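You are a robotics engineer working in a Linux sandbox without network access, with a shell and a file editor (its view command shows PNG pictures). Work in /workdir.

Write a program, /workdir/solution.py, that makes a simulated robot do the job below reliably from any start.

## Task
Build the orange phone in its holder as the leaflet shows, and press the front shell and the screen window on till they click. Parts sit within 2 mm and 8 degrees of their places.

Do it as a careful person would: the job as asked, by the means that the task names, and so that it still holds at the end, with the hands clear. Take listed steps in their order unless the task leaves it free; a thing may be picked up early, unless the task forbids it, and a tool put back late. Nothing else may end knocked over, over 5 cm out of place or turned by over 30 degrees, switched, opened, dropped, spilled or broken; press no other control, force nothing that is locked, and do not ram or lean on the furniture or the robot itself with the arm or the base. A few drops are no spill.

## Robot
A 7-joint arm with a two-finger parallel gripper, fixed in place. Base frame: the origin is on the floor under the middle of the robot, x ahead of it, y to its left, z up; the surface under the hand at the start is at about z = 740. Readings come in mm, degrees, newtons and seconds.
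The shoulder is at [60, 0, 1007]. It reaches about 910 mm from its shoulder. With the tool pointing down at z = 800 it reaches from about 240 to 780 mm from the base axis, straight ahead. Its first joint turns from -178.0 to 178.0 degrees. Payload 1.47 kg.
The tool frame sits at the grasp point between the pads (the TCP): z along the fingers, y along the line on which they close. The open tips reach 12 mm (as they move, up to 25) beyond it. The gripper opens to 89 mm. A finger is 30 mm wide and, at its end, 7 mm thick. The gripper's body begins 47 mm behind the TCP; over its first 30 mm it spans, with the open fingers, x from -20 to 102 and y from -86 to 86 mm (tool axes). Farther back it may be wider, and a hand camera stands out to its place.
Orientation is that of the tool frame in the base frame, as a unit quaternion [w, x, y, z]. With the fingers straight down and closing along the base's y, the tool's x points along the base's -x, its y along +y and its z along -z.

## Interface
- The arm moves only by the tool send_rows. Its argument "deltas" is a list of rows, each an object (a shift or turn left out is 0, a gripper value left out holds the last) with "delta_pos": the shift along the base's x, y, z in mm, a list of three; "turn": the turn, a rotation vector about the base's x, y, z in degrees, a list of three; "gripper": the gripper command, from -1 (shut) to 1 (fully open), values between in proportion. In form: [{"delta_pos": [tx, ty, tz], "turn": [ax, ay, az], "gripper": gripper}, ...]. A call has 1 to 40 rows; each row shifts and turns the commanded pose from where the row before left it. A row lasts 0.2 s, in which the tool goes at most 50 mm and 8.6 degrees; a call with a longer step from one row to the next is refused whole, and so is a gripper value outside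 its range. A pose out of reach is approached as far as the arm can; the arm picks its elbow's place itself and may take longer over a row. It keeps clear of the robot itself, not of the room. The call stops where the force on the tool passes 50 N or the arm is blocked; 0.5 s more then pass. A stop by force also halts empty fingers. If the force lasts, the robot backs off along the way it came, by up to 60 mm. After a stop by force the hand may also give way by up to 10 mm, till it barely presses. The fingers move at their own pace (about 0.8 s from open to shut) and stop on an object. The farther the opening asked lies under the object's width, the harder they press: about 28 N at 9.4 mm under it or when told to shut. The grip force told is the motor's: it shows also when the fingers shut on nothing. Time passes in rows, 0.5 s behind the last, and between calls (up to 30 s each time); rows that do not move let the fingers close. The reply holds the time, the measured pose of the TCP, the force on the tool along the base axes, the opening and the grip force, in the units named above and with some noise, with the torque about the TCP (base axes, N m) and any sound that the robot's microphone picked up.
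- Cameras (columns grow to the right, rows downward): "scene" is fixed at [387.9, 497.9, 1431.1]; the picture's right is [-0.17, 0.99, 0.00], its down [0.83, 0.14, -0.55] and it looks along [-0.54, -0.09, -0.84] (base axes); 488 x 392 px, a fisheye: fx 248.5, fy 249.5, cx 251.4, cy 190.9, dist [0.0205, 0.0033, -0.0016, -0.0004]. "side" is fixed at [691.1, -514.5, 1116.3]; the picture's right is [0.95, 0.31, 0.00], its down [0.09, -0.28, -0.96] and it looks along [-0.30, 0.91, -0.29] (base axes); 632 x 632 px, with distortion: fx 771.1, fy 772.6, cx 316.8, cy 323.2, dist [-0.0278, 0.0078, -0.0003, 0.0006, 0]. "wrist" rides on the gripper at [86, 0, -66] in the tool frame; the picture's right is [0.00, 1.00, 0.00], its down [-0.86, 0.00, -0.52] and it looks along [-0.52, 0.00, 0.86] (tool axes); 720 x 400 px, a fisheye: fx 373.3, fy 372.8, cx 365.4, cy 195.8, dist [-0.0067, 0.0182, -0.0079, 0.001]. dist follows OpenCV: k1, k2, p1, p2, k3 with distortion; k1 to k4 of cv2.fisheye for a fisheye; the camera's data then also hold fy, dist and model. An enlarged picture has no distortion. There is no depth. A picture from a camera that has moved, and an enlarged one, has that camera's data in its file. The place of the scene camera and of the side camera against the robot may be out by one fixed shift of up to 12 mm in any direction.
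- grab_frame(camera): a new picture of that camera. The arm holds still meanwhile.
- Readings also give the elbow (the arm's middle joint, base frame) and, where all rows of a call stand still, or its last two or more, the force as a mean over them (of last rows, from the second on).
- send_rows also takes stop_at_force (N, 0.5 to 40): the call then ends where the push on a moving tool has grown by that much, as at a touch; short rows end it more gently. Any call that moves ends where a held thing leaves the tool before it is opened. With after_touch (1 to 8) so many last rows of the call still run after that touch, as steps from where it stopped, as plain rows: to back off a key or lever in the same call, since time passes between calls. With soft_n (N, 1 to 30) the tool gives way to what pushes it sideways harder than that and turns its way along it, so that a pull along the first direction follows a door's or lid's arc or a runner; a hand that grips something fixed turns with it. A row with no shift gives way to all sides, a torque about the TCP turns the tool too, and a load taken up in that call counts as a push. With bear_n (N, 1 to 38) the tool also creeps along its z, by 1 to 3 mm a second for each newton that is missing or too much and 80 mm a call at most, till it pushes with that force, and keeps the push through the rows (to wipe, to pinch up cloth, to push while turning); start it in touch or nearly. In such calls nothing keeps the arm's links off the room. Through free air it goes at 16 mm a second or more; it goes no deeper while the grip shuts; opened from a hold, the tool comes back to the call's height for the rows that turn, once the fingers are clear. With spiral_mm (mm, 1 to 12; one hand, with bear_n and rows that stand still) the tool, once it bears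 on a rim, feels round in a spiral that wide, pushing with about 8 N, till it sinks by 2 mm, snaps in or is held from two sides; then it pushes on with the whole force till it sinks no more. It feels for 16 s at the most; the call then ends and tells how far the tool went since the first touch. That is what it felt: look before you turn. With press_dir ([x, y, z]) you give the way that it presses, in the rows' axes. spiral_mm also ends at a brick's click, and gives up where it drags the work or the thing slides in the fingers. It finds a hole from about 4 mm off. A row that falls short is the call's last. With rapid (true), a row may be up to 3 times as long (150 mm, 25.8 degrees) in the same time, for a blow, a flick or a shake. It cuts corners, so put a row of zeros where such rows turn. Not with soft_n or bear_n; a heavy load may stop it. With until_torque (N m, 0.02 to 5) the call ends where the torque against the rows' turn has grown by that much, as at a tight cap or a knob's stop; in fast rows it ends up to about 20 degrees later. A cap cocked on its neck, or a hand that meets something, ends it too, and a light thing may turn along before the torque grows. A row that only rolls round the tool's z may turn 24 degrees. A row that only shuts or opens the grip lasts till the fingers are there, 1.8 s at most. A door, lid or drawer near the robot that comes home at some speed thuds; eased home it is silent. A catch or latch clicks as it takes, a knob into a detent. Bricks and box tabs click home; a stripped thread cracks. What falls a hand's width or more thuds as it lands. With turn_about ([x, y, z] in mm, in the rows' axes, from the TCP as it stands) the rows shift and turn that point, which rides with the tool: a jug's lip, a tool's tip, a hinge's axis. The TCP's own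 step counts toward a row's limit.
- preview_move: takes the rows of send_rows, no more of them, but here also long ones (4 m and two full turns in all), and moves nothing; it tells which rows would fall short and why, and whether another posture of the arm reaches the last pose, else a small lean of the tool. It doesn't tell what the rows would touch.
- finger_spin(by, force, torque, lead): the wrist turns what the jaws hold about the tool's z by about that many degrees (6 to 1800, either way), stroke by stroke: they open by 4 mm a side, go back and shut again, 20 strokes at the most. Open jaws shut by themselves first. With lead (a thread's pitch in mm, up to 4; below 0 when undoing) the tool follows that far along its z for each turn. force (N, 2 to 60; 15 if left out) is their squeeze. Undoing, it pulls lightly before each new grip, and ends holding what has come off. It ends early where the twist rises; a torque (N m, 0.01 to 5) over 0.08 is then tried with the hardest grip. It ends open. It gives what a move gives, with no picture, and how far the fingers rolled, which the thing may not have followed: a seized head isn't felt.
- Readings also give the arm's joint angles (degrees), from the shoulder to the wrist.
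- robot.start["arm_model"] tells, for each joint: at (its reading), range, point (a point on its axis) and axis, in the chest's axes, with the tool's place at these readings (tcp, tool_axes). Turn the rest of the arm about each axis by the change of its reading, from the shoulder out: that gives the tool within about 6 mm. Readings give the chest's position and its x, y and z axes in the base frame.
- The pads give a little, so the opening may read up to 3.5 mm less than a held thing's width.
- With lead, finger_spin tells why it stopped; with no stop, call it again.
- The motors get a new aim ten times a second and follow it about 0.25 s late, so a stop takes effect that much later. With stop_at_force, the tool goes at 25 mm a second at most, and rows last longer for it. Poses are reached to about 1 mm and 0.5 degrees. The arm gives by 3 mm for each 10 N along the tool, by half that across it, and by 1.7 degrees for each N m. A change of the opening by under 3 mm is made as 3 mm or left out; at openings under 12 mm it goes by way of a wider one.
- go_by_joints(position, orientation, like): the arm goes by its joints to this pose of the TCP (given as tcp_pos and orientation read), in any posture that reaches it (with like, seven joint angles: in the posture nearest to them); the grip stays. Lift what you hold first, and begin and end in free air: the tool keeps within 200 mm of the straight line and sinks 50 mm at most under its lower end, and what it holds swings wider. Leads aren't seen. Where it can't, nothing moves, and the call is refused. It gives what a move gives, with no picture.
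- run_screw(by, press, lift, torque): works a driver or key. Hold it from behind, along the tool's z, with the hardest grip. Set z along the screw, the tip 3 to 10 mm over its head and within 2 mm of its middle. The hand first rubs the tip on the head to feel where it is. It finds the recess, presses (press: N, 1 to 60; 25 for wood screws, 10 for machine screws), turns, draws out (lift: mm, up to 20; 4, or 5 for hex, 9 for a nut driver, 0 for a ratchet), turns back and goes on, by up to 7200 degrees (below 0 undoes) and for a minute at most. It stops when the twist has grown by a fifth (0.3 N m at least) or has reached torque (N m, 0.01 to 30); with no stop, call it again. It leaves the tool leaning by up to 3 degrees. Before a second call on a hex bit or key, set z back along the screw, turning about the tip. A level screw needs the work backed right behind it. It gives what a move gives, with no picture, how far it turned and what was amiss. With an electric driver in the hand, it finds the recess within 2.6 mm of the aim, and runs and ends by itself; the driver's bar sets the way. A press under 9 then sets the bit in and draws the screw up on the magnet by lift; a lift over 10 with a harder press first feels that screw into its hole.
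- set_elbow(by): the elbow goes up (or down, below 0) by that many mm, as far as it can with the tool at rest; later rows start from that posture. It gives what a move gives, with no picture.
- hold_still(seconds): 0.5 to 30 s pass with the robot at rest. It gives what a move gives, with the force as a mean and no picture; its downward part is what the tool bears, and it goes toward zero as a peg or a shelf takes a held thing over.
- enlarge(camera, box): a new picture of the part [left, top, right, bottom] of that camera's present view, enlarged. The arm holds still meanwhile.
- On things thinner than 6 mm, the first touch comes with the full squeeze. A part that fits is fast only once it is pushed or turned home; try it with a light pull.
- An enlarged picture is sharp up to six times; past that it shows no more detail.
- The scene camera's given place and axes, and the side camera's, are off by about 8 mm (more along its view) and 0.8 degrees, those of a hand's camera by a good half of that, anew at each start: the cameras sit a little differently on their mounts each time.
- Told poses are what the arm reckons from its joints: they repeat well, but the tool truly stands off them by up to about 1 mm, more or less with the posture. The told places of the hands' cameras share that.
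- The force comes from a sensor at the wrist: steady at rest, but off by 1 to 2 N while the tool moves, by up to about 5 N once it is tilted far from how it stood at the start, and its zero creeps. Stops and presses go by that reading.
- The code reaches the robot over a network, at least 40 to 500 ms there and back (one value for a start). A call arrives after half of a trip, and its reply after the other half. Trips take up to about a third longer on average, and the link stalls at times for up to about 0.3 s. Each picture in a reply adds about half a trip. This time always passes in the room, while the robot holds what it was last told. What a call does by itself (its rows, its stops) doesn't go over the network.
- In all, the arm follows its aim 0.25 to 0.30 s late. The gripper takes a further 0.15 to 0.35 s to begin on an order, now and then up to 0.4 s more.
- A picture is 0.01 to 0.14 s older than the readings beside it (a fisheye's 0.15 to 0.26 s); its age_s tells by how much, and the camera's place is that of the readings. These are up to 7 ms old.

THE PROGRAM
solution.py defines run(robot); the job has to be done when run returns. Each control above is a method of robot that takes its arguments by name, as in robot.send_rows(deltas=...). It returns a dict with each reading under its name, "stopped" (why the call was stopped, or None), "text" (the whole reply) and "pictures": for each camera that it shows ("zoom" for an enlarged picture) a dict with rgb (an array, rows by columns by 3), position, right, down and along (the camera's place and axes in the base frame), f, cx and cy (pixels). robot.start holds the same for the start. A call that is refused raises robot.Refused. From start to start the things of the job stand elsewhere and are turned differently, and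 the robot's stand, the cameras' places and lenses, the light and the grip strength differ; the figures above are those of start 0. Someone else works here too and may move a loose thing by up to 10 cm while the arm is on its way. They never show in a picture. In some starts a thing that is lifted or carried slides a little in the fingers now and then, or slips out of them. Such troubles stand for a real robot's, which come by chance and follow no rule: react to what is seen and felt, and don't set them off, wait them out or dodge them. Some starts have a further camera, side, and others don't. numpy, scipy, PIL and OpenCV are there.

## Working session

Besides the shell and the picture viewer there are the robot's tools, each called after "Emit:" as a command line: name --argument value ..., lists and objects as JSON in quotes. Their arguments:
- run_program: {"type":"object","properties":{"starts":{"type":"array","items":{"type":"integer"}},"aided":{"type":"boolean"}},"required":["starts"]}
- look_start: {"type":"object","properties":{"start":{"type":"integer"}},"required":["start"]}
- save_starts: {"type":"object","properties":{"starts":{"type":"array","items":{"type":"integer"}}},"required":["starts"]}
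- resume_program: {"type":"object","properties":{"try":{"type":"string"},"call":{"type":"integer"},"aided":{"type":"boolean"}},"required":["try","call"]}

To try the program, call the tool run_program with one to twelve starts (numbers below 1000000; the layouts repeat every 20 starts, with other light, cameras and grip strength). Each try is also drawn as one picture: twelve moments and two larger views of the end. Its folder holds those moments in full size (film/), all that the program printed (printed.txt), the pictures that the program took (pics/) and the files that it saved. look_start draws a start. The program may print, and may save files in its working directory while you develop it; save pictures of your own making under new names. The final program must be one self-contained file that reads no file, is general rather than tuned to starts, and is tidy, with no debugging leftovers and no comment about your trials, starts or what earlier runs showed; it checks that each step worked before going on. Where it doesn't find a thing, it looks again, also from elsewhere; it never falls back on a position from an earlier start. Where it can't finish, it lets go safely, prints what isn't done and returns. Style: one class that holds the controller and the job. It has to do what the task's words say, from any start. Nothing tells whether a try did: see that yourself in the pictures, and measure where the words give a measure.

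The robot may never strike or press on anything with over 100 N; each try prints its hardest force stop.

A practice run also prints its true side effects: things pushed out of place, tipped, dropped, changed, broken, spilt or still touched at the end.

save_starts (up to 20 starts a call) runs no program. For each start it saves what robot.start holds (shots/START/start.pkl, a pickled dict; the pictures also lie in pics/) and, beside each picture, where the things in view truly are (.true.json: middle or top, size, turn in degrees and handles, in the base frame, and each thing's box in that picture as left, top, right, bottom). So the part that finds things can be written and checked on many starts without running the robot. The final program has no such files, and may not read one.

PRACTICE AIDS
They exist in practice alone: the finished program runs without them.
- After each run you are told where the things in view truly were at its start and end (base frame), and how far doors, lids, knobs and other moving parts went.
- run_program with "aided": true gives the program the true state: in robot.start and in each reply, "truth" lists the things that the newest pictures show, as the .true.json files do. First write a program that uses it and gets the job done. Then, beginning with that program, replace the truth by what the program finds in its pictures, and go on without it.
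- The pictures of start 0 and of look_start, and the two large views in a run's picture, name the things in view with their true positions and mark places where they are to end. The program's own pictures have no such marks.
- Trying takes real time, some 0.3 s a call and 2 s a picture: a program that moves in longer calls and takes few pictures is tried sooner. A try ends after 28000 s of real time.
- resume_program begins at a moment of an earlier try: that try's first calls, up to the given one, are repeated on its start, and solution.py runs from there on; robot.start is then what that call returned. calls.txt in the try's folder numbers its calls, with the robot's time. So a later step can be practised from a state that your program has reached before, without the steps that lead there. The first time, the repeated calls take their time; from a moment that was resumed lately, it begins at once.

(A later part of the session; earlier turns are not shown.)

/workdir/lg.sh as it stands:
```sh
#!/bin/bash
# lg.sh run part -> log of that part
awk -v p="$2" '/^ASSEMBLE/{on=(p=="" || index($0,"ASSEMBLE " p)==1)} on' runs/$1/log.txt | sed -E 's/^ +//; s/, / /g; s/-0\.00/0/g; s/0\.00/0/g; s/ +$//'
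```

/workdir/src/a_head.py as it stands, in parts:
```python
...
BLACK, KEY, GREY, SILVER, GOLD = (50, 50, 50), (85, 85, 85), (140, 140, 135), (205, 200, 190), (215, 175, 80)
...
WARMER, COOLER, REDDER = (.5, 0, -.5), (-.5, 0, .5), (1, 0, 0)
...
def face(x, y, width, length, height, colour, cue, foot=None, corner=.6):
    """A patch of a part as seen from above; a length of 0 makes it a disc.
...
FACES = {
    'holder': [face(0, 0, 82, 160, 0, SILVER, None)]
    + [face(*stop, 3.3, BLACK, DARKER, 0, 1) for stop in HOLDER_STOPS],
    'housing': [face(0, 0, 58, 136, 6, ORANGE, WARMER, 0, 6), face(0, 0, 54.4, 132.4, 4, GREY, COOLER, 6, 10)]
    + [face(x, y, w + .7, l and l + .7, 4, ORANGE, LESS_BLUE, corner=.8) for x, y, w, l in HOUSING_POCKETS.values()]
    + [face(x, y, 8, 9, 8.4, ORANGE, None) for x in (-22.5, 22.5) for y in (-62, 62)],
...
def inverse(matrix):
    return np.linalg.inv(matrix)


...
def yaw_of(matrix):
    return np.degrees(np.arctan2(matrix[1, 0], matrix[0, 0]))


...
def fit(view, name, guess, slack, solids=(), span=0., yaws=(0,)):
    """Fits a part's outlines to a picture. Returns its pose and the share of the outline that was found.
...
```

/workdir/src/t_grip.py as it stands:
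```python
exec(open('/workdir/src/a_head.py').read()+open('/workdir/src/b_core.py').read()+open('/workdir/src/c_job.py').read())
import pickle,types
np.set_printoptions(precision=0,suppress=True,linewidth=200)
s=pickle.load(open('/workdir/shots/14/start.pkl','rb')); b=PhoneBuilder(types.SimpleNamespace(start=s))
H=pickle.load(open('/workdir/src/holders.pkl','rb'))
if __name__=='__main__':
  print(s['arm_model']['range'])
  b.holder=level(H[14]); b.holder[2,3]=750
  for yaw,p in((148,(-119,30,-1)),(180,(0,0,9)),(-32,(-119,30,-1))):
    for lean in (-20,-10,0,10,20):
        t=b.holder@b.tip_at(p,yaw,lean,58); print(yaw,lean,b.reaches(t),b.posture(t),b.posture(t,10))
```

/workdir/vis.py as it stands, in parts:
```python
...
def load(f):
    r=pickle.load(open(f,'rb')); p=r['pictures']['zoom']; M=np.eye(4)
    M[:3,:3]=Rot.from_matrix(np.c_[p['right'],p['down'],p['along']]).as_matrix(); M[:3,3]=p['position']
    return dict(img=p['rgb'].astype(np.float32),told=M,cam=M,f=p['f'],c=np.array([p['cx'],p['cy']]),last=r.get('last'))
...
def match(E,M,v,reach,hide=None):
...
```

```bash
cd /workdir; ls runs | tr '\n' ' '; python sm.py 016 017 018 019 020 021 022 -p "number pad" "call keys" shell window | cut -c1-300; grep -l "'pop'" runs/*/log.txt; cat runs/023_start52/printed.txt | tail -40
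```

```text
002_start5 003_start5 004_start5 005_start5 006_start5 007_start17 008_start17 009_start17 010_start3 010_start4 011_start3 011_start4 012_start10 012_start14 012_start2 012_start4 012_start6 012_start8 013_start6 014_start17 014_start3 014_start6 015_start17 016_start0 016_start1 016_start14 016_start15 016_start7 016_start9 017_start15 018_start22 018_start27 018_start31 018_start34 018_start36 018_start38 019_start22 019_start27 019_start34 019_start38 020_start22 020_start27 020_start31 020_start34 020_start36 020_start38 021_start7 022_start7 023_start40 023_start42 023_start43 023_start44 023_start45 023_start46 023_start48 023_start50 023_start52 023_start55 023_start57 023_start59 number pad
  22   PT(3.3,15,-0.1) F[0.3 0.1 -1.6] | #84 f0.63 (-0.4 1.8 -0) proud 0.74 RUB | #87 f0.66 (-0.8 -0.5 -0) proud 0.44 ok
  27   PT(4.0,15,-0.0) T[0.1 0.3 0.5] | #86 f0.73 (-0.9 0.8 0) proud 0.86 RUB | #89 f0.66 (-0.7 0.2 0) proud 0.92 RUB | #92 f0.69 (-0.9 0.2 0) proud 1.07 RUB | #95 f0.67 (-0.6 0.2 0) proud -0.01 ok
  34   PT(3.6,15,-0.6) T[-0.0 0.0 0.6] | #91 f0.66 (-0.2 0.2 -0) !FORCE proud 0.19 ok
  38   PT(4.0,15,0.2) T[0.3 -0.1 0.6] | #91 f0.66 (0.0 0.0 -0) proud 0.23 ok
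  22   x S1 x S5 x x x x
  27   PT(3.5,15,-0.5) T[0.0 0.0 1.0] | #83 f0.71 (0.1 0.2 -0) proud 0.82 RUB | #86 f0.72 (-0.3 -0.5 0) proud 0.02 ok
  31   PT(3.8,15,-0.3) T[0.4 -0.1 0.7] | #87 f0.76 (-0.4 0.4 0) proud 1.37 RUB | #90 f0.74 (0.1 0.2 1) proud -0.16 ok
  34   PT(3.6,15,-0.1) T[0.2 0.3 0.8] | #91 f0.75 (0.2 0.2 0) proud -0.27 ok
  36   PT(3.8,15,-0.8) F[0.1 0.2 -0.9] | #95 f0.77 (0.3 -0.5 0) proud -0.51 ok
  38   PT(3.8,15,0.4) T[-0.2 0.2 0.6] | #91 f0.73 (-0.4 0.3 0) !FORCE proud 0.66 RUB !FORCE | #94 f0.74 (-0.2 0.3 0) proud -0.01 ok
call keys
  22   PT(3.6,20,0.5) T[-0.6 0.3 0.7] | #101 f0.60 (-1.0 2.5 1) proud 1.36 RUB | #104 f0.58 (-0.9 1.8 0) proud 1.16 RUB | #107 f0.60 (-1.2 2.1 0) proud 0.99 RUB !FORCE | #110 f0.59 (-1.5 2.7 0) proud 0.54 NO
  22   x S1 x x S5 x x x x
  27   PT(3.5,20,-0.6) F[-0.6 -0.1 -0.3] | #109 f0.42 (-0.7 -1.5 -0) proud 0.03 RUB | #112 f0.41 (-0.5 0.9 -0) proud -0.13 ok
  34   PT(3.7,20,0.3) F[0.5 0.6 1.0] T[0.0 0.0 0.3] | #108 f0.59 (-0.5 -3.7 0) proud 0.24 RUB | #111 f0.60 (-0.4 -3.2 0) proud 0.39 RUB | #114 f0.63 (-0.3 -3.3 0) proud 2.26 RUB | #117 f0.49 (-0.7 0.7 -0) proud -0.21 ok
  38   PT(3.5,20,-0.6) F[0.1 -0.4 -0.3] | #105 f0.44 (-0.5 -2.3 -0) proud 0.04 RUB | #108 f0.45 (-0.7 0.1 -0) proud 0.00 ok
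  27   PT(3.9,20,-0.9) F[-0.2 -0.1 1.2] | #100 f0.62 (-0.4 0.5 -0) proud 0.57 ok
  31   PT(3.8,20,0.5) T[-0.5 -0.1 1.1] T[-0.2 0.4 1.3] T[0.1 -0.0 1.1] | #110 f0.65 (-0.3 -0.4 0) proud 0.60 ok
  34   PT(3.5,20,-0.2) T[0.2 -0.1 1.0] | #105 f0.65 (-0.3 -0.1 -1) proud 0.76 RUB | #108 f0.64 (-0.5 -0.2 -1) proud 0.77 RUB | #111 f0.61 (-0.1 0.2 -1) proud 0.86 RUB | #114 f0.64 (-0.4 -0.4 -1) proud 0.53 ok
  36   PT(3.4,20,-0.3) F[0.2 0.2 0.9] | #109 f0.68 (-0.4 -0.1 0) proud 0.32 ok
  38   PT(3.8,20,-0.3) F[0.1 0.1 0.9] | #108 f0.62 (-0.2 -0.0 -0) proud 0.79 RUB | #111 f0.64 (-0.1 0.1 -0) proud 0.62 ok
shell
  27   PT(3.0,10,-0.2) T[-0.3 0.3 4.2] T[0.2 0.2 3.7] T[0.0 -0.3 3.8] T[-0.1 0.0 4.3] | #140 f0.47 (0.3 -0.3 -0) proud 1.64 SNAP@20.7 proud 0.14 RUB | #143 f0.77 (-0.1 0.0 -0) proud -0.03 proud -0.24 RUB | #146 f0.75 (0.6 -0.0 0) proud 0.04 proud -0.05 RUB | #14
  27   PT(3.3,10,0.0) T[0.3 -0.1 1.6] | #164 f0.76 (-0.1 0.3 0) proud 0.09 proud -0.20 RUB | #167 f0.76 (0.4 -0.4 0) proud 0.27 proud -1.13 RUB | #170 f0.73 (-0.0 -0.2 -0) proud 0.41 proud 0.16 RUB | #173 f0.75 (0.5 -0.4 0) proud 0.32 NO
  27   PT(3.2,10,0.0) T[0.4 -0.2 -0.1] | #188 f0.76 (0.3 0.3 0) proud 0.20 proud -0.02 RUB | #191 f0.75 (0.1 -0.4 0) proud 0.44 proud 0.44 RUB | #194 f0.74 (-0.1 -0.2 0) proud 0.24 proud -0.94 RUB | #197 f0.75 (0.1 -0.4 -0) proud 0.47 NO
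  27   PT(3.3,10,0.0) T[0.2 -0.1 0.1] | #212 f0.77 (-0.1 0.3 -0) proud 0.31 proud -0.09 RUB | #215 f0.76 (-0.0 -0.4 0) proud 0.37 proud -0.82 RUB | #218 f0.75 (0.2 -0.4 -0) proud 0.25 proud -0.95 RUB | #221 f0.76 (0.0 -0.3 0) proud 0.66 NO
  27   PT(2.9,10,0.0) T[0.3 -0.5 -0.4] | #236 f0.74 (0.0 0.4 0) proud 0.49 proud 0.30 RUB | #239 f0.72 (0.1 0.0 0) proud 0.26 proud 0.12 RUB | #242 f0.73 (-0.0 -0.3 0) proud -0.78 NO
  27   PT(2.9,10,0.0) T[0.1 -0.5 1.9] | #257 f0.74 (0.4 0.1 -0) proud 0.42 proud 0.10 RUB | #260 f0.73 (-0.1 -0.0 0) proud 0.30 proud 0.01 RUB | #263 f0.73 (-0.1 -0.5 0) proud 0.03 proud -1.25 RUB | #266 f0.72 (-0.0 -0.3 0) proud 0.10 NO
  34   x S1 x x S5 x x x x
  38   PT(3.0,10,-0.2) T[0.0 0.0 1.7] | #124 f0.49 (-0.2 -0.1 -0) proud 1.33 SNAP@24.5 POP@0.1 proud 1.07 RUB | #127 f0.49 (-0.1 -0.4 0) proud 1.46 SNAP@25.2 POP@0.4 proud 0.99 RUB | #130 f0.43 (0.0 -0.3 -0) proud 1.16 SNAP@23.9 proud -0.22 RUB | #133 f0.64 (0.1
  38   PT(3.5,10,0.0) T[0.0 -0.1 -0.3] | #148 f0.63 (-0.3 0.3 0) proud 0.10 proud -0.07 RUB | #151 f0.62 (-0.2 0.1 0) proud 0.06 proud 0.01 RUB | #154 f0.63 (0.1 -0.1 0) proud 0.34 proud -0.07 RUB | #157 f0.64 (-0.5 -0.3 0) proud 0.06 NO
  38   PT(3.4,10,0.0) T[-0.3 -0.1 0.9] | #172 f0.65 (-0.5 0.4 0) proud 0.32 proud -0.02 RUB | #175 f0.65 (-0.5 0.2 0) proud 0.08 proud -0.33 RUB | #178 f0.64 (-0.2 -0.3 0) proud 0.35 proud -1.40 RUB | #181 f0.63 (-0.7 -0.3 0) proud 0.08 NO
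  38   PT(2.8,10,0.0) T[-0.1 -0.0 -0.3] | #196 f0.65 (-0.1 0.3 -0) proud 0.20 proud -0.18 RUB | #199 f0.63 (0.0 -0.1 0) proud 0.20 proud -0.37 RUB | #202 f0.62 (-0.6 0.4 0) proud 0.36 proud -0.19 RUB | #205 f0.63 (0.1 0.4 0) proud 0.23 NO
  38   PT(3.3,10,0.0) T[0.0 0.1 2.7] T[-0.0 -0.1 -0.0] | #224 f0.65 (-0.1 0.2 0) proud 0.10 proud -0.16 RUB | #227 f0.66 (-0.3 -0.4 0) proud 0.18 proud -1.08 RUB | #230 f0.64 (-0.1 -0.4 0) proud 0.07 proud -0.09 RUB | #233 f0.64 (0.0 -0.4 -0) proud 0.15 NO
  38   PT(3.4,10,0.0) T[-0.1 0.2 -0.4] | #248 f0.64 (-0.2 0.2 0) proud 0.15 proud 0.08 RUB | #251 f0.65 (0.1 -0.2 0) proud 0.11 proud -0.03 RUB | #254 f0.62 (-0.5 -0.2 0) proud -0.04 proud -0.21 RUB | #257 f0.61 (-0.2 0.1 0) proud 0.22 NO
  27   PT(2.9,10,-0.4) T[0.2 -0.3 1.5] | #116 f0.46 (0.3 -0.4 -0) proud 1.36 SNAP@18.3 proud -1.01 ok
  31   PT(3.3,10,-0.3) T[-0.2 0.1 4.1] T[0.5 0.2 1.6] | #130 f0.53 (0.1 -0.1 0) proud 1.46 SNAP@21.5 proud 0.27 ok
  34   PT(2.9,10,0.1) T[-0.0 0.6 1.4] T[0.1 0.1 1.1] | #134 f0.43 (-0.2 0.1 0) proud 1.33 SNAP@24.3 proud -0.72 ok
  36   PT(3.2,10,-0.2) T[0.4 -0.2 3.9] T[-0.0 0.2 0.6] | #129 f0.48 (0.4 -0.5 0) proud 0.72 SNAP@24.6 proud -0.35 ok
  38   PT(2.9,10,-0.6) T[0.2 -0.0 2.1] | #127 f0.44 (-0.2 -0.3 -0) proud 1.50 SNAP@23.5 proud -0.98 ok
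window
  27   PF PF
  31   !FORCE PF x S1 PF
  34   PF x S1 PF
  36   PF x S1 PF
  38   PT(-1.3,-0,-0.5) T[0.1 -0.0 2.6] | #143 f0.67 (3.1 -1.7 0) proud 1.58 SNAP@23.7 proud 0.57 ok
runs/019_start38/log.txt
runs/023_start52/log.txt
shell:1/3 | fitted 18
```

```bash
cd /workdir; for r in 019_start38 019_start27 020_start27 020_start31 020_start34 020_start36 020_start38; do echo == $r; grep -B2 -A4 "'snap'" runs/$r/log.txt | sed -E 's/^ +//' | cut -c1-120 | grep -v -E "^(press|touch)"; done
```

```text
== 019_start38
288 send t=607.6 p=[470.3, 341.6, 791.6] F=[-5.4, -3.9, 21.2] o=0.0   
289 send t=609.3 p=[470.3, 341.5, 791.6] F=[-4.8, -3.2, 22.1] o=0.0   
290 send t=611.0 p=[470.3, 341.5, 791.3] F=[-7.3, -4.6, 24.5] o=0.0   {'heard': 'snap'}
291 send t=612.7 p=[470.4, 341.5, 791.2] F=[-8.8, -5.4, 29.1] o=0.0   
292 send t=614.4 p=[470.4, 341.5, 791.2] F=[-9.9, -5.7, 31.0] o=0.0   
293 send t=616.1 p=[470.4, 341.5, 791.1] F=[-10.7, -6.0, 33.2] o=0.0   
294 send t=617.8 p=[470.5, 341.5, 791.0] F=[-12.5, -6.6, 37.4] o=0.0   
--
311 send t=654.7 p=[470.0, 341.7, 791.7] F=[-6.8, -4.1, 21.0] o=0.0   
312 send t=656.4 p=[470.1, 341.6, 791.5] F=[-7.9, -4.6, 23.1] o=0.0   
313 send t=658.0 p=[470.1, 341.5, 791.4] F=[-8.5, -5.1, 25.2] o=0.0   {'heard': 'snap'}
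314 send t=659.7 p=[470.1, 341.5, 791.4] F=[-10.0, -5.7, 29.6] o=0.0   
315 send t=661.5 p=[470.1, 341.6, 791.3] F=[-11.0, -6.2, 31.5] o=0.0   
316 send t=663.1 p=[470.2, 341.6, 791.2] F=[-12.7, -6.9, 35.6] o=0.0   
317 send t=664.8 p=[470.2, 341.6, 791.2] F=[-13.3, -7.4, 37.5] o=0.0   
--
334 send t=701.2 p=[470.0, 342.1, 791.7] F=[-4.7, -3.1, 20.0] o=0.0   
335 send t=703.0 p=[470.1, 342.1, 791.6] F=[-5.3, -3.6, 21.8] o=0.0   
336 send t=704.6 p=[470.1, 342.2, 791.6] F=[-6.1, -3.9, 23.9] o=0.0   {'heard': 'snap'}
337 send t=706.3 p=[470.2, 342.1, 791.4] F=[-7.8, -4.8, 28.3] o=0.0   
338 send t=708.0 p=[470.3, 342.2, 791.4] F=[-9.5, -6.2, 30.8] o=0.0   
339 send t=709.7 p=[470.3, 342.2, 791.4] F=[-9.1, -5.2, 32.1] o=0.0   
340 send t=711.4 p=[470.3, 342.2, 791.3] F=[-10.7, -5.9, 36.1] o=0.0   
== 019_start27
291 send t=586.0 p=[646.3, 237.6, 791.4] F=[-5.0, -0.9, 17.1] o=0.0   
292 send t=587.6 p=[646.3, 237.6, 791.2] F=[-6.6, -1.1, 20.2] o=0.0   
293 send t=589.3 p=[645.9, 237.9, 790.2] F=[-6.7, -1.3, 20.7] o=0.0   {'heard': 'snap'}
294 send t=590.9 p=[645.9, 237.9, 790.1] F=[-8.2, -1.5, 23.7] o=0.0   
295 send t=592.5 p=[645.9, 237.8, 790.1] F=[-9.1, -1.5, 25.4] o=0.0   
296 send t=594.2 p=[646.0, 237.8, 790.0] F=[-9.8, -1.8, 27.0] o=0.0   
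== 020_start27
241 send t=502.7 p=[646.2, 237.0, 791.4] F=[-3.6, -0.5, 13.6] o=0.0   
242 send t=504.3 p=[646.1, 237.0, 791.2] F=[-3.7, -0.6, 17.4] o=0.0   
243 send t=505.9 p=[645.8, 237.3, 790.5] F=[-3.5, -0.6, 18.3] o=0.0   {'heard': 'snap'}
244 send t=507.6 p=[645.7, 237.3, 790.4] F=[-1.1, -0.2, 20.6] o=0.0   
245 send t=510.0 p=[647.0, 238.4, 797.7] F=[0.3, 0.0, -0.1] o=0.0   
246 send t=514.9 p=[647.0, 237.8, 789.8] F=[0.5, -0.2, 0.6] o=0.0  T22 
== 020_start31
271 send t=649.0 p=[505.3, 235.8, 791.6] F=[-2.5, -0.2, 13.5] o=0.0   
272 send t=650.9 p=[505.4, 235.7, 791.4] F=[-4.0, -1.9, 18.0] o=0.0   
273 send t=652.9 p=[505.1, 235.5, 790.4] F=[-3.9, -1.3, 21.5] o=0.0   {'heard': 'snap'}
274 send t=654.9 p=[505.0, 235.6, 790.3] F=[-3.9, 0.1, 24.8] o=0.0   
275 send t=657.5 p=[503.2, 235.3, 797.0] F=[-1.0, 0.5, -0.4] o=0.0   
276 send t=662.2 p=[503.6, 235.7, 791.2] F=[-0.6, 0.3, 0.6] o=0.0  T19 
== 020_start34
303 send t=711.3 p=[576.1, 235.7, 791.5] F=[-3.1, -0.1, 20.0] o=0.0   
304 send t=713.2 p=[576.1, 235.5, 791.4] F=[-2.2, -0.4, 22.8] o=0.0   
305 send t=715.1 p=[575.4, 235.6, 790.5] F=[-1.2, 1.2, 24.3] o=0.0   {'heard': 'snap'}
306 send t=717.0 p=[575.4, 235.6, 790.5] F=[-4.4, 0.4, 30.1] o=0.0   
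307 send t=719.9 p=[575.3, 235.4, 797.8] F=[0.5, 0.7, -0.1] o=0.0 [70, 46, -54, 102, 45, 56, -48]  
308 send t=724.8 p=[576.2, 235.8, 790.2] F=[1.0, 0.9, 0.8] o=0.0  T20 
== 020_start36
263 send t=535.6 p=[540.6, 342.2, 791.6] F=[-4.2, -1.8, 19.4] o=0.0   
264 send t=537.2 p=[540.5, 342.0, 791.5] F=[-1.6, -0.1, 20.8] o=0.0   
265 send t=538.9 p=[539.9, 342.0, 790.4] F=[-3.2, -0.5, 24.6] o=0.0   {'heard': 'snap'}
266 send t=540.5 p=[539.8, 342.0, 790.4] F=[-2.2, -1.2, 27.4] o=0.0   
267 send t=543.1 p=[540.2, 342.0, 799.0] F=[0.3, 0.2, -0.6] o=0.0 [79, 51, -56, 95, 48, 61, -38]  
268 send t=547.9 p=[539.9, 341.9, 791.4] F=[0.1, 0.6, 0.5] o=0.0  T21 
== 020_start38
291 send t=618.4 p=[470.5, 341.6, 791.8] F=[-3.9, -2.7, 17.9] o=0.0   
292 send t=620.1 p=[470.5, 341.5, 791.7] F=[-3.8, -2.7, 22.6] o=0.0   
293 send t=621.8 p=[470.4, 341.5, 790.9] F=[-3.9, -1.7, 23.5] o=0.0   {'heard': 'snap'}
294 send t=623.5 p=[470.4, 341.6, 790.8] F=[-3.3, -1.7, 27.9] o=0.0   
295 send t=626.0 p=[470.9, 341.8, 798.2] F=[-0.1, -0.1, 0.2] o=0.0   
296 send t=631.1 p=[470.7, 342.1, 790.3] F=[0.0, 0.0, 0.9] o=0.0  T22 
--
330 send t=695.8 p=[481.7, 352.8, 792.2] F=[-2.5, -1.4, 16.4] o=0.0   
331 send t=697.5 p=[481.6, 352.7, 792.0] F=[-1.7, -0.7, 19.2] o=0.0   
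332 send t=699.1 p=[481.2, 352.5, 790.8] F=[-4.7, -3.5, 23.7] o=0.0   {'heard': 'snap'}
333 send t=701.0 p=[481.2, 352.4, 790.8] F=[-3.6, -1.1, 26.1] o=0.0   
334 send t=703.4 p=[480.6, 351.8, 794.9] F=[-0.5, 0.0, 0.4] o=0.0   
335 send t=706.6 p=[480.7, 351.9, 791.7] F=[-0.1, -0.1, 1.0] o=0.0  T13 
```

```bash
cd /workdir; cat ev.py; cat vf.py; for s in 42 44 50 40 46; do ./lg.sh 023_start$s cell | grep -E "part-seat" | head -6 | cut -c1-80; echo; done
```

```text
# ev.py part run... : refit saved pictures, per face and side: found share and residual (mm, outward +)
import sys,pickle,glob,re
exec(open('/workdir/src/a_head.py').read())
np.set_printoptions(precision=2,suppress=True,linewidth=200)
import os
if os.environ.get('X'): exec(os.environ['X'])
name=sys.argv[1]
def faces_index(name):
    F=FACES[name]; idx=[]
    for i,f in enumerate(F):
        FACES[name]=[f]
        if f['cue'] is not None: idx+=[i]*len(outline_of(name))
    FACES[name]=F; return np.array(idx)
idx=faces_index(name); groups={}
for run in sys.argv[2:]:
    stage=None; k=0
    for l in open('runs/%s/log.txt'%run):
        m=re.match(r'(PICK|INSERT|RELEASE|INSPECT|CHECK) (.*)',l)
        if m: stage=m[1]+('' if m[2]==name else '*'); k=0
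        m=re.match(r'\s+fit#(\d+) (.*?) f=([\d.]+)',l)
        if not m or m[2]!=name or not stage: continue
        k+=1
        if k>1 or stage[:3] in('INS','REL') and stage[:6]=='INSPEC': continue
        d=pickle.load(open('runs/%s/fit%04d.pkl'%(run,int(m[1])),'rb')); v=d['view']; v['image']=cv2.imread('runs/%s/img%04d.jpg'%(run,v['id']))[:,:,::-1].astype(np.float32)
        sl=list(d['slack'])
        if os.environ.get('FZ'): sl[2:5]=[.01]*3
        M,f=fit(v,name,d['guess'],sl,d['solids'],max(d['span'],float(os.environ.get('SP',2))),d['yaws'])
        if f==0: continue
        ol=outline_of(name); eye=v['camera'][:3,3]; near=((apply(inverse(M),eye)[:2]-ol[:,:2])*ol[:,2:4]).sum(1)>0
        P=np.c_[ol[:,:2],np.where(near,ol[:,5],ol[:,4])]; pl=apply(M,P); seen=in_picture(v,project(v,pl),8)&~hidden(pl,eye,d['solids'])&~hidden(pl,eye,[(M,BLOCKS.get(name,[]))],-.3)
        px=np.linalg.norm(pl-eye,axis=1).mean()/v['focal'][0]
        e,ac,st=find_edges(v,M,P,np.c_[ol[:,2:4],np.zeros(len(ol))],ol[:,6:9],max(2,.5/px)); r=((e-project(v,pl))*ac).sum(1)*px
        g=groups.setdefault(stage+str(k),[]); g.append((f,(inverse(d['guess'])@M)[:3,3],idx[seen],near[seen],r[seen],st[seen],run[-2:]+'#'+m[1]))
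for s,g in groups.items():
    print(s,'f',np.array([x[0] for x in g])[:12],'dz',np.array([x[1][2] for x in g])[:12],[x[6] for x in g][:4])
    I,N,R,S=(np.concatenate([x[i] for x in g]) for i in(2,3,4,5)); out=[]
    for i in np.unique(I)[:int(os.environ.get('NF',7))]:
        t='%d:'%i
        for n in(1,0):
            q=(I==i)&(N==n)
            if q.sum(): t+=' %s%+.2f/%d'%('fn'[n],np.median(R[q]),np.median(S[q]))
        out.append(t)
    print('    ',' | '.join(out))
# vf.py run fitnumbers... [-c cols] [-s size] [-z margin] [-n]
import sys,pickle,os
exec(open('/workdir/src/a_head.py').read())
a=sys.argv[1:]; o=dict(c=4,s=480,z=14,n=0)
for k in list(o):
    if '-'+k in a: i=a.index('-'+k); o[k]=int(a[i+1]); del a[i:i+2]
tiles=[]; run=None
for x in a:
    if not x.split(',')[0].isdigit(): run=x; continue
    ns=[int(t) for t in x.split(',')]; ds=[pickle.load(open('/workdir/runs/%s/fit%04d.pkl'%(run,n),'rb')) for n in ns]
    d=ds[0]; v=d['view']; im=cv2.imread('/workdir/runs/%s/img%04d.jpg'%(run,v['id']))[:,:,::-1]; v['image']=im
    w,l,h=SIZES[d['name']]; P=project(v,apply(d['M'],[(x*(w/2+o['z']),y*(l/2+o['z']),z) for x in(-1,1) for y in(-1,1) for z in(0,h)])).clip(0,im.shape[0])
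    half=np.ptp(P,axis=0).max()/2; mid=(P.min(0)+P.max(0))/2; k=o['s']/(2*half)
    A=np.array([[k,0,-(mid[0]-half)*k],[0,k,-(mid[1]-half)*k]]); t=cv2.warpAffine(np.ascontiguousarray(im[:,:,::-1]),A,(o['s'],o['s']),flags=cv2.INTER_CUBIC)
    t=(255*(t/255.)**.75).astype(np.uint8)
    for d,col in zip(ds,[(0,255,0),(255,0,255),(0,255,255)]):
        if o['n']: break
        ol=outline_of(d['name']); eye=v['camera'][:3,3]; near=((apply(inverse(d['M']),eye)[:2]-ol[:,:2])*ol[:,2:4]).sum(1)>0
        pl=apply(d['M'],np.c_[ol[:,:2],np.where(near,ol[:,5],ol[:,4])]); hid=hidden(pl,eye,d['solids'])
        for p,hh in zip(project(v,pl)@A[:,:2].T+A[:,2],hid): cv2.circle(t,tuple((p*4).astype(int).tolist()),4,(0,0,255) if hh else col,-1,shift=2)
    cv2.putText(t,'%s #%s %s %.2f'%(run.split('start')[1],x,ds[0]['name'],ds[0]['f']),(4,16),0,.5,(0,255,255),1); tiles.append(t)
while len(tiles)%o['c']: tiles.append(tiles[0]*0)
cv2.imwrite('/workdir/v/a.png',np.vstack([np.hstack(tiles[i:i+o['c']]) for i in range(0,len(tiles),o['c'])]))
touch True part-seat [0.04 -0.20 1.91] [-0.23 0.17 0.14]
touch False part-seat [0.50 0.15 1.56] [0.26 -0.06 -0.40]
touch True part-seat [0.32 0.22 1.86] [0.15 -0.11 0.20]
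touch False part-seat [0.16 0.04 1.68] [-0.08 0.24 0.07]

touch True part-seat [-0.02 -0.22 2.22] [-0.31 0.03 0.05]
touch True part-seat [-0.14 0.18 2.03] [0.39 -0.06 -0.09]
touch True part-seat [-0.22 0.30 2.12] [-0.19 -0.06 -0.09]
touch True part-seat [0.11 -0.22 2.51] [-0.19 0.52 -0.12]
touch True part-seat [0.09 -1.17 2.52] [-0.31 -0.06 -0.08]
touch True part-seat [-0.04 -0.78 2.80] [0.28 -0.08 0.01]

touch True part-seat [0.14 -0.03 1.99] [0.12 -0.32 0.06]
touch True part-seat [-0.32 0.28 2.13] [-0.04 0.23 0.14]
touch True part-seat [-0.13 0.38 1.97] [-0.03 0.25 0]
touch True part-seat [-0.01 0.58 1.92] [-0.04 0.23 0.05]
touch True part-seat [0.29 -0.04 1.81] [0.23 -0.29 -0.08]
touch False part-seat [0.13 0.32 1.89] [-0.24 0.17 -0.06]

touch True part-seat [-0.06 0.24 2.09] [-0.29 0.18 -0.24]
touch True part-seat [-0.19 0.08 2.20] [0.22 0.14 0.33]
touch True part-seat [0.18 0.22 1.63] [-0.05 -0.18 -0.10]

touch True part-seat [-0.16 0.27 2.27] [0.11 0.09 0.03]
touch True part-seat [-0.27 -0.06 1.75] [0.11 0.09 0.05]
touch True part-seat [-0.04 0.01 1.63] [0.11 0.09 0]
```

```bash
cd /workdir; ./lg.sh 023_start45 motor | cut -c1-220 | sed -n 1,40p; cd src; python - <<'E'
exec(open('/workdir/src/t_grip.py').read().split("if __name__")[0])
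print(s['arm_model']['range'])
for L in sorted(H): print(L,H[L][:2,3],round(yaw_of(H[L])),round(np.degrees(np.arctan2(H[L][1,3],H[L][0,3]-60))),end=' | ')
E
```

```text
ASSEMBLE motor
state 110
cand [('1.25' '[117.25 -61.51]' 0) ('0.39' '[184.14 11.06]' -5) ('0.35' '[195.50 -94.79]' 5)]
INSPECT motor
111 send t=246.6 p=[451.7 -140.7 855.7] F=[0.1 -0.3 -0.8] o=0.0
112 go_b t=249.4 p=[451.8 -140.2 855.4] F=[0.0 -0.4 -0.6] o=0.0 [83 42 -103 152 92 46 -89]
113 send t=253.6 p=[405.1 -207.0 805.1] F=[0.4 -0.1 -0.3] o=88.9 [60 36 -91 151 91 46 -103]
fit#49 motor f=0.84 d=[0.09 0.15 0] [0 0 -0.47] at [117.33 -61.36 2.21] [0 0 -0.54]
fit#50 motor f=0.84 d=[-0.28 0.26 0.66] [0 0 -0.03] at [117.06 -61.09 2.87] [0 0 -0.57]
fit#51 motor f=0.84 d=[-0.02 0.06 0.24] [-0.50 -0.94 -0.22] at [117.31 -61.30 2.45] [-0.50 -0.93 -0.77]
115 send t=257.1 p=[404.8 -257.4 804.6] F=[-0.2 -0.2 -0.6] o=88.9 [44 36 -84 145 88 48 -106]
fit#52 motor f=0.86 d=[-0.05 -0.24 0] [0 0 0.10] at [117.28 -61.60 2.21] [0 0 -0.44]
fit#53 motor f=0.88 d=[-0.01 0.36 0.88] [0 0 -0.09] at [117.27 -61.24 3.09] [0 0 -0.54]
fit#54 motor f=0.88 d=[0.01 0.34 0.85] [-0.04 -0.19 -0.08] at [117.29 -61.26 3.06] [-0.04 -0.19 -0.52]
inspect [117.27 -61.41 2.40][0 0 -0.44]
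PICK motor
117 send t=259.1 p=[405.3 -257.1 801.4] F=[-0.1 0.0 -0.3] o=17.7
118 send t=260.2 p=[405.3 -256.9 794.3] F=[-0.2 -0.3 -0.3] o=17.7
119 send t=267.3 p=[404.9 -257.0 775.6] F=[0.0 -0.2 -0.1] o=17.7  T32
touch True tip -4.23 proud -12.22
fit#55 motor f=0.88 d=[0 0.03 0] [0 0 -0.08] at [117.28 -61.37 2.77] [0 0 -0.53]
120 send t=270.1 p=[405.2 -257.2 786.0] F=[-0.2 0.1 -0.3] o=17.7 [40 37 -79 144 92 48 -109]
121 send t=271.6 p=[405.2 -257.2 786.0] F=[-0.1 -0.1 -0.1] o=8.1
122 send t=274.1 p=[405.1 -256.9 800.4] F=[-0.1 -0.1 -0.3] o=8.1
pick True low 3.60 lean 25 dz -0.37
INSERT motor
fit#56 motor f=0.98 d=[0.39 0.52 0] [0 0 0] at [117.13 -61.30 17.41] [-0.27 0.09 -0.71]
124 send t=276.4 p=[472.7 -179.8 801.3] F=[-0.4 -0.3 -0.1] o=0.0 [56 38 -80 142 92 42 -94] stopped in row 7: the held thing left the tool; the commanded pose is now the measured one
insert False
RELEASE motor
125 send t=277.9 p=[472.5 -179.3 819.3] F=[-0.1 -0.4 -0.3] o=0.0
INSPECT motor
126 send t=281.9 p=[473.3 -130.5 821.5] F=[-0.1 -0.5 -0.3] o=88.9 [73 36 -88 147 89 38 -85]
fit#57 motor f=0.26 d=[-1.60 -1.06 0] [0 0 -0.07] at [38.73 5.53 18.07] [-0.11 0.09 0.06]
fit#58 motor f=0.26 d=[-0.04 0.03 0.11] [0 0 0] at [38.70 5.56 18.19] [-0.11 0.09 0.05]
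fit#59 motor f=0.25 d=[-0.02 0 0.07] [-0.26 -0.16 -0.09] at [38.71 5.54 18.14] [-0.38 -0.08 -0.03]
inspect None
SURVEY 1
128 send t=285.6 p=[428.9 -182.0 868.6] F=[0.0 -0.4 -0.3] o=88.9 [81 35 -111 153 86 45 -94]
cand [('0.45' '[171.79 -9.48]' 6) ('0.39' '[100.21 20.53]' 0) ('0.31' '[120.28 35.60]' -70)]
[[-175.0, 175.0], [-116.0, 118.0], [-175.0, 175.0], [-3.0, 181.0], [-175.0, 175.0], [-95.0, 178.0], [-175.0, 175.0]]
0 [464. 259.] -45 33 | 1 [461. 260.] -45 33 | 2 [494. 234.] -45 28 | 3 [636. 300.] -45 27 | 4 [465. -89.] -90 -12 | 5 [ 457. -147.] -91 -20 | 6 [ 460. -186.] -90 -25 | 7 [640. 229.] -45 22 | 8 [460. -95.] -90 -13 | 9 [533. 253.] -45 28 | 10 [638. 294.] -46 27 | 11 [493. 233.] -45 28 | 12 [527. 337.] -45 36 | 13 [565. 229.] -45 24 | 14 [569. 225.] -45 24 | 15 [566. 155.] -45 17 | 16 [526. 332.] -45 35 | 17 [532. 190.] -45 22 | 18 [462. 328.] -45 39 | 19 [416. 303.] -45 40 | 
```

```bash
cd /workdir; cat > t_cell.py <<'E'
import sys,pickle,glob,re
exec(open('/workdir/src/a_head.py').read())
np.set_printoptions(precision=2,suppress=True,linewidth=200)
old=FACES['cell']
marks=old[2:6]; gold=old[6:]
VAR={'old':old,
 'band':[face(0,0,37.7,55.7,6,SILVER,None),face(0,-8.2,37.7,39.3,6,SILVER,REDDER,0,.9),face(0,19.65,37.7,16.4,6,(55,90,165),COOLER,corner=.9)]+marks+gold,
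 'bandonly':[face(0,0,37.7,55.7,6,SILVER,None),face(0,19.65,37.7,16.4,6,(55,90,165),COOLER,corner=.9)],
 'silveronly':[face(0,0,37.7,55.7,6,SILVER,None),face(0,-8.2,37.7,39.3,6,SILVER,REDDER,0,.9)],
}
for run in sorted(glob.glob('runs/023_start*')):
    stage=None; out=[]
    for l in open(run+'/log.txt'):
        m=re.match(r'(PICK|INSERT|RELEASE|INSPECT|CHECK) (.*)',l)
        if m: stage=m[1]; k=0
        if l.startswith('ASSEMBLE motor') or l.strip()=='check False': break
        m=re.match(r'\s+fit#(\d+) (.*?) f=([\d.]+)',l)
        if not m or m[2]!='cell': continue
        k+=1
        if (stage,k) not in(('CHECK',1),('INSERT',3),('PICK',1)): continue
        d=pickle.load(open('%s/fit%04d.pkl'%(run,int(m[1])),'rb')); v=d['view']; v['image']=cv2.imread('%s/img%04d.jpg'%(run,v['id']))[:,:,::-1].astype(np.float32)
        t=stage[:3]+'#'+m[1]
        for nm,F in VAR.items():
            FACES['cell']=F
            M,f=fit(v,'cell',d['guess'],d['slack'],d['solids'],2,d['yaws']); D=inverse(d['guess'])@M
            t+=' %.2f(%+.2f %+.2f)'%(f,D[0,3],D[1,3])
        out.append(t)
    print(run[-2:],'\n   '.join(out))
E
python t_cell.py; python vf.py 023_start44 $(./lg.sh 023_start44 cell | grep -oP "fit#\K\d+(?= cell)" | sed -n '7p;10p;12p;$p') -c 2 -s 640 -z 8
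```

```text
40 PIC#29 0.59(-0.03 +0.29) 0.51(-0.03 +0.02) 0.60(-0.05 +0.03) 0.50(-0.02 +0.24)
   INS#32 0.90(-0.03 -0.02) 0.63(-0.02 -0.03) 0.48(-0.51 +0.41) 0.64(-0.02 -0.03)
   CHE#46 0.79(+0.19 -0.49) 0.83(+0.20 -0.46) 0.68(+0.23 -0.43) 1.00(+0.19 -0.44)
42 PIC#29 0.74(-0.03 +0.21) 0.63(-0.03 -0.17) 0.58(-0.02 -0.13) 0.76(-0.05 +0.26)
   INS#32 0.71(+0.03 -0.00) 0.60(+0.03 +0.11) 0.58(+0.03 +0.08) 0.68(+0.01 +0.15)
   CHE#50 0.61(-0.33 -1.59) 0.61(-0.07 -1.14) 0.63(-0.09 -1.02) 0.76(-0.09 -1.64)
43 PIC#29 0.74(+0.04 +0.61) 0.62(+0.09 +0.26) 0.55(+0.07 +0.27) 0.76(+0.05 +0.59)
   INS#32 0.86(-0.02 +0.01) 0.62(-0.02 +0.01) 0.48(-0.41 +0.41) 0.65(-0.03 -2.13)
   CHE#42 0.20(+1.62 +0.76) 0.13(-0.08 +0.04) 0.30(-0.49 -3.12) 0.26(+1.59 +2.12)
44 PIC#28 0.54(-0.09 +0.57) 0.51(-0.09 +0.56) 0.47(-0.21 +1.02) 0.63(-0.09 +0.30)
   INS#31 0.59(+0.22 +0.06) 0.55(+0.00 -0.09) 0.52(-0.02 +0.44) 0.52(+0.31 -0.49)
   CHE#69 0.83(-0.16 -0.54) 0.82(-0.15 -0.49) 0.69(-0.13 -0.43) 1.00(-0.17 -0.49)
45 PIC#39 0.70(-0.05 +0.34) 0.57(+0.02 +0.00) 0.51(+0.29 +0.20) 0.55(+0.07 +0.27)
   INS#42 0.54(+0.00 -0.01) 0.60(-0.00 +0.16) 0.58(+0.07 +0.13) 0.68(-0.10 +0.26)
   CHE#48 0.77(-0.29 -0.48) 0.87(-0.28 -0.62) 0.64(-0.22 -0.64) 1.00(-0.30 -0.44)
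46 PIC#29 0.74(-0.02 +0.02) 0.64(-0.02 -0.34) 0.62(-0.03 -0.31) 0.76(-0.03 +0.01)
   INS#32 0.87(+0.03 -0.05) 0.50(+0.04 -0.06) 0.52(+0.27 +0.41) 0.66(+0.01 -2.25)
   CHE#46 0.83(-0.13 -0.52) 0.85(-0.12 -0.48) 0.69(-0.04 -0.46) 1.00(-0.14 -0.44)
48 PIC#28 0.87(-0.01 +0.61) 0.62(+0.01 +0.61) 0.49(-0.33 +0.69) 0.70(+0.01 +0.60)
   INS#31 0.58(+0.03 -0.01) 0.50(+0.04 -0.01) 0.48(+0.27 +0.48) 0.68(-0.00 -1.97)
   CHE#45 0.84(-0.31 -0.20) 0.86(-0.29 -0.19) 0.65(-0.24 -0.18) 1.00(-0.32 -0.14)
50 PIC#29 0.74(-0.02 +0.44) 0.63(-0.02 +0.04) 0.56(-0.04 +0.07) 0.77(-0.02 +0.48)
   INS#32 0.85(-0.03 +0.00) 0.56(-0.02 -0.01) 0.51(+0.30 +0.39) 0.68(-0.04 -2.05)
   CHE#82 0.16(+1.99 +0.89) 0.13(-0.62 +1.37) 0.19(-1.26 -1.48) 0.18(-1.09 +0.55)
52 PIC#35 0.68(-0.05 +0.44) 0.65(-0.05 +0.08) 0.63(-0.07 +0.11) 0.76(-0.06 +0.60)
   INS#38 0.92(+0.02 -0.04) 0.65(+0.03 -0.05) 0.49(+0.24 +0.38) 0.68(+0.02 -0.05)
   CHE#44 0.70(-0.02 -0.25) 0.75(-0.02 -0.29) 0.64(+0.08 -0.50) 1.00(-0.03 -0.21)
55 PIC#29 0.72(-0.00 +0.46) 0.65(-0.00 +0.11) 0.55(-0.07 +0.15) 0.77(-0.01 +0.62)
   INS#32 0.88(+0.03 +0.00) 0.63(+0.04 -0.00) 0.50(+0.24 +0.41) 0.63(+0.05 -0.00)
   CHE#38 0.70(-0.06 -0.14) 0.83(-0.06 -0.16) 0.69(-0.10 -0.33) 1.00(-0.06 -0.10)
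57 PIC#29 0.74(+0.00 +0.08) 0.66(-0.01 +0.07) 0.63(+0.00 -0.25) 0.76(-0.01 +0.08)
   INS#32 0.71(-0.02 -0.00) 0.61(-0.02 +0.06) 0.52(-0.10 +0.06) 0.67(+0.02 +0.06)
   CHE#38 0.79(-0.03 -0.13) 0.90(-0.02 -0.11) 0.75(-0.05 -0.12) 1.00(+0.04 -0.04)
59 
```

View /workdir/v/a.png

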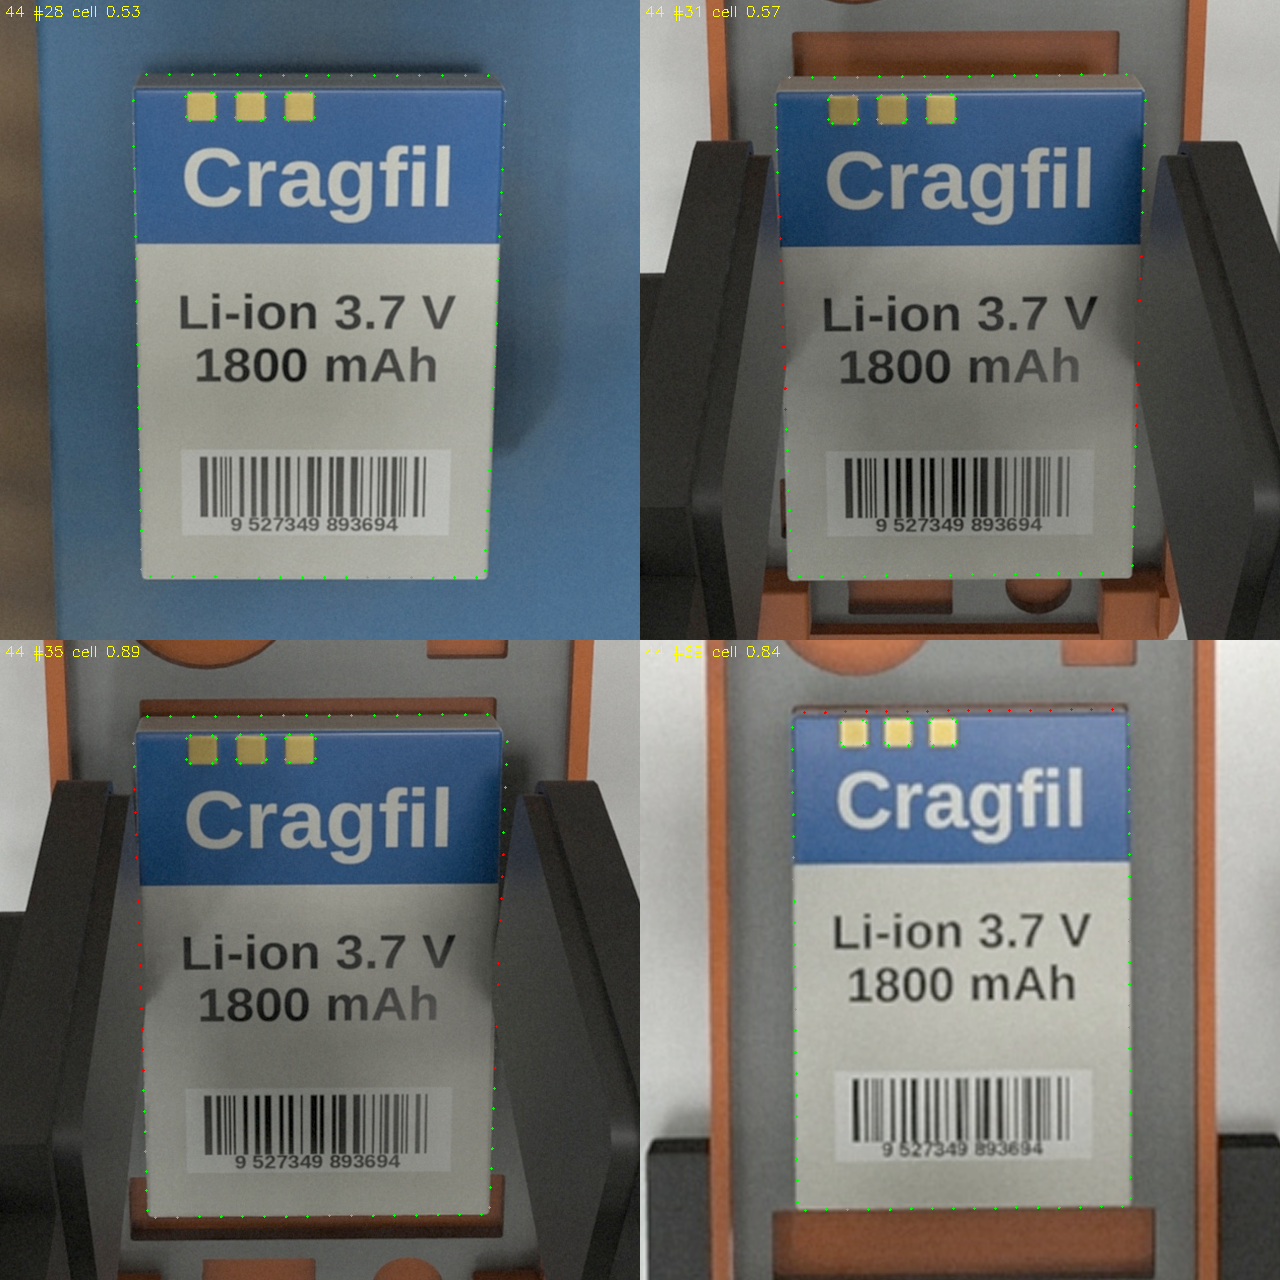

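```bash
cd /workdir; for r in 018_start27 019_start27 020_start27; do grep -A4 -E "^    'call keys': \[face" runs/$r/solution.py | head -2 | cut -c1-170; grep -E "'call keys': \((ACROSS|0)" runs/$r/solution.py | cut -c1-150; done; python vf.py 020_start34 105 114 020_start38 108 023_start52 255 261 $(./lg.sh 023_start52 "call keys" | grep -oP "fit#\K\d+(?= call)" | tail -4 | head -1) -c 3 -s 520 -z 7
```

```text
    'call keys': [face(0, 0, 44, 16, 2.4, GREY, None), face(0, 0, 41.6, 13.4, 7, KEY, LESS_GREEN, 2.4, 2.5),
                  face(0, 0, 7.5, 3.4, 7, SILVER, None), face(-14, 0, 9, 2.6, 7, (85, 140, 95), None),
                 'number pad': (0, -43.5, 44, 37), 'call keys': (0, -14.5, 44, 16)}
    'call keys': (ACROSS, (20, 15, 25), 3.6, 7, 41.6),
    'call keys': [face(0, 0, 44, 16, 2.4, GREY, None), face(0, 0, 41.6, 13.4, 7, KEY, LESS_GREEN, 2.4, 2.5),
                  face(0, 0, 7.5, 3.4, 7, SILVER, None), face(-14, 0, 9, 2.6, 7, (85, 140, 95), None),
                 'number pad': (0, -43.5, 44, 37), 'call keys': (0, -14.5, 44, 16)}
    'call keys': (ACROSS, (20, 15, 25), 3.6, 7, 41.6),
    'call keys': [face(0, 0, 44, 16, 2.1, GREY, REDDER, 0, 1.5), face(0, 0, 41.45, 13.4, 7, KEY, DARKER, 2.4, 2.5),
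                  face(-2.1, 0, 4.3, 0, 7, SILVER, LIGHTER), face(-2.1, 0, 2.6, 0, 7, KEY, DARKER),
                 'number pad': (0, -43.5, 44, 37), 'call keys': (0, -14.5, 44, 16)}
    'call keys': (ACROSS, (20, 15, 25), 3.6, 7, 41.6),
```

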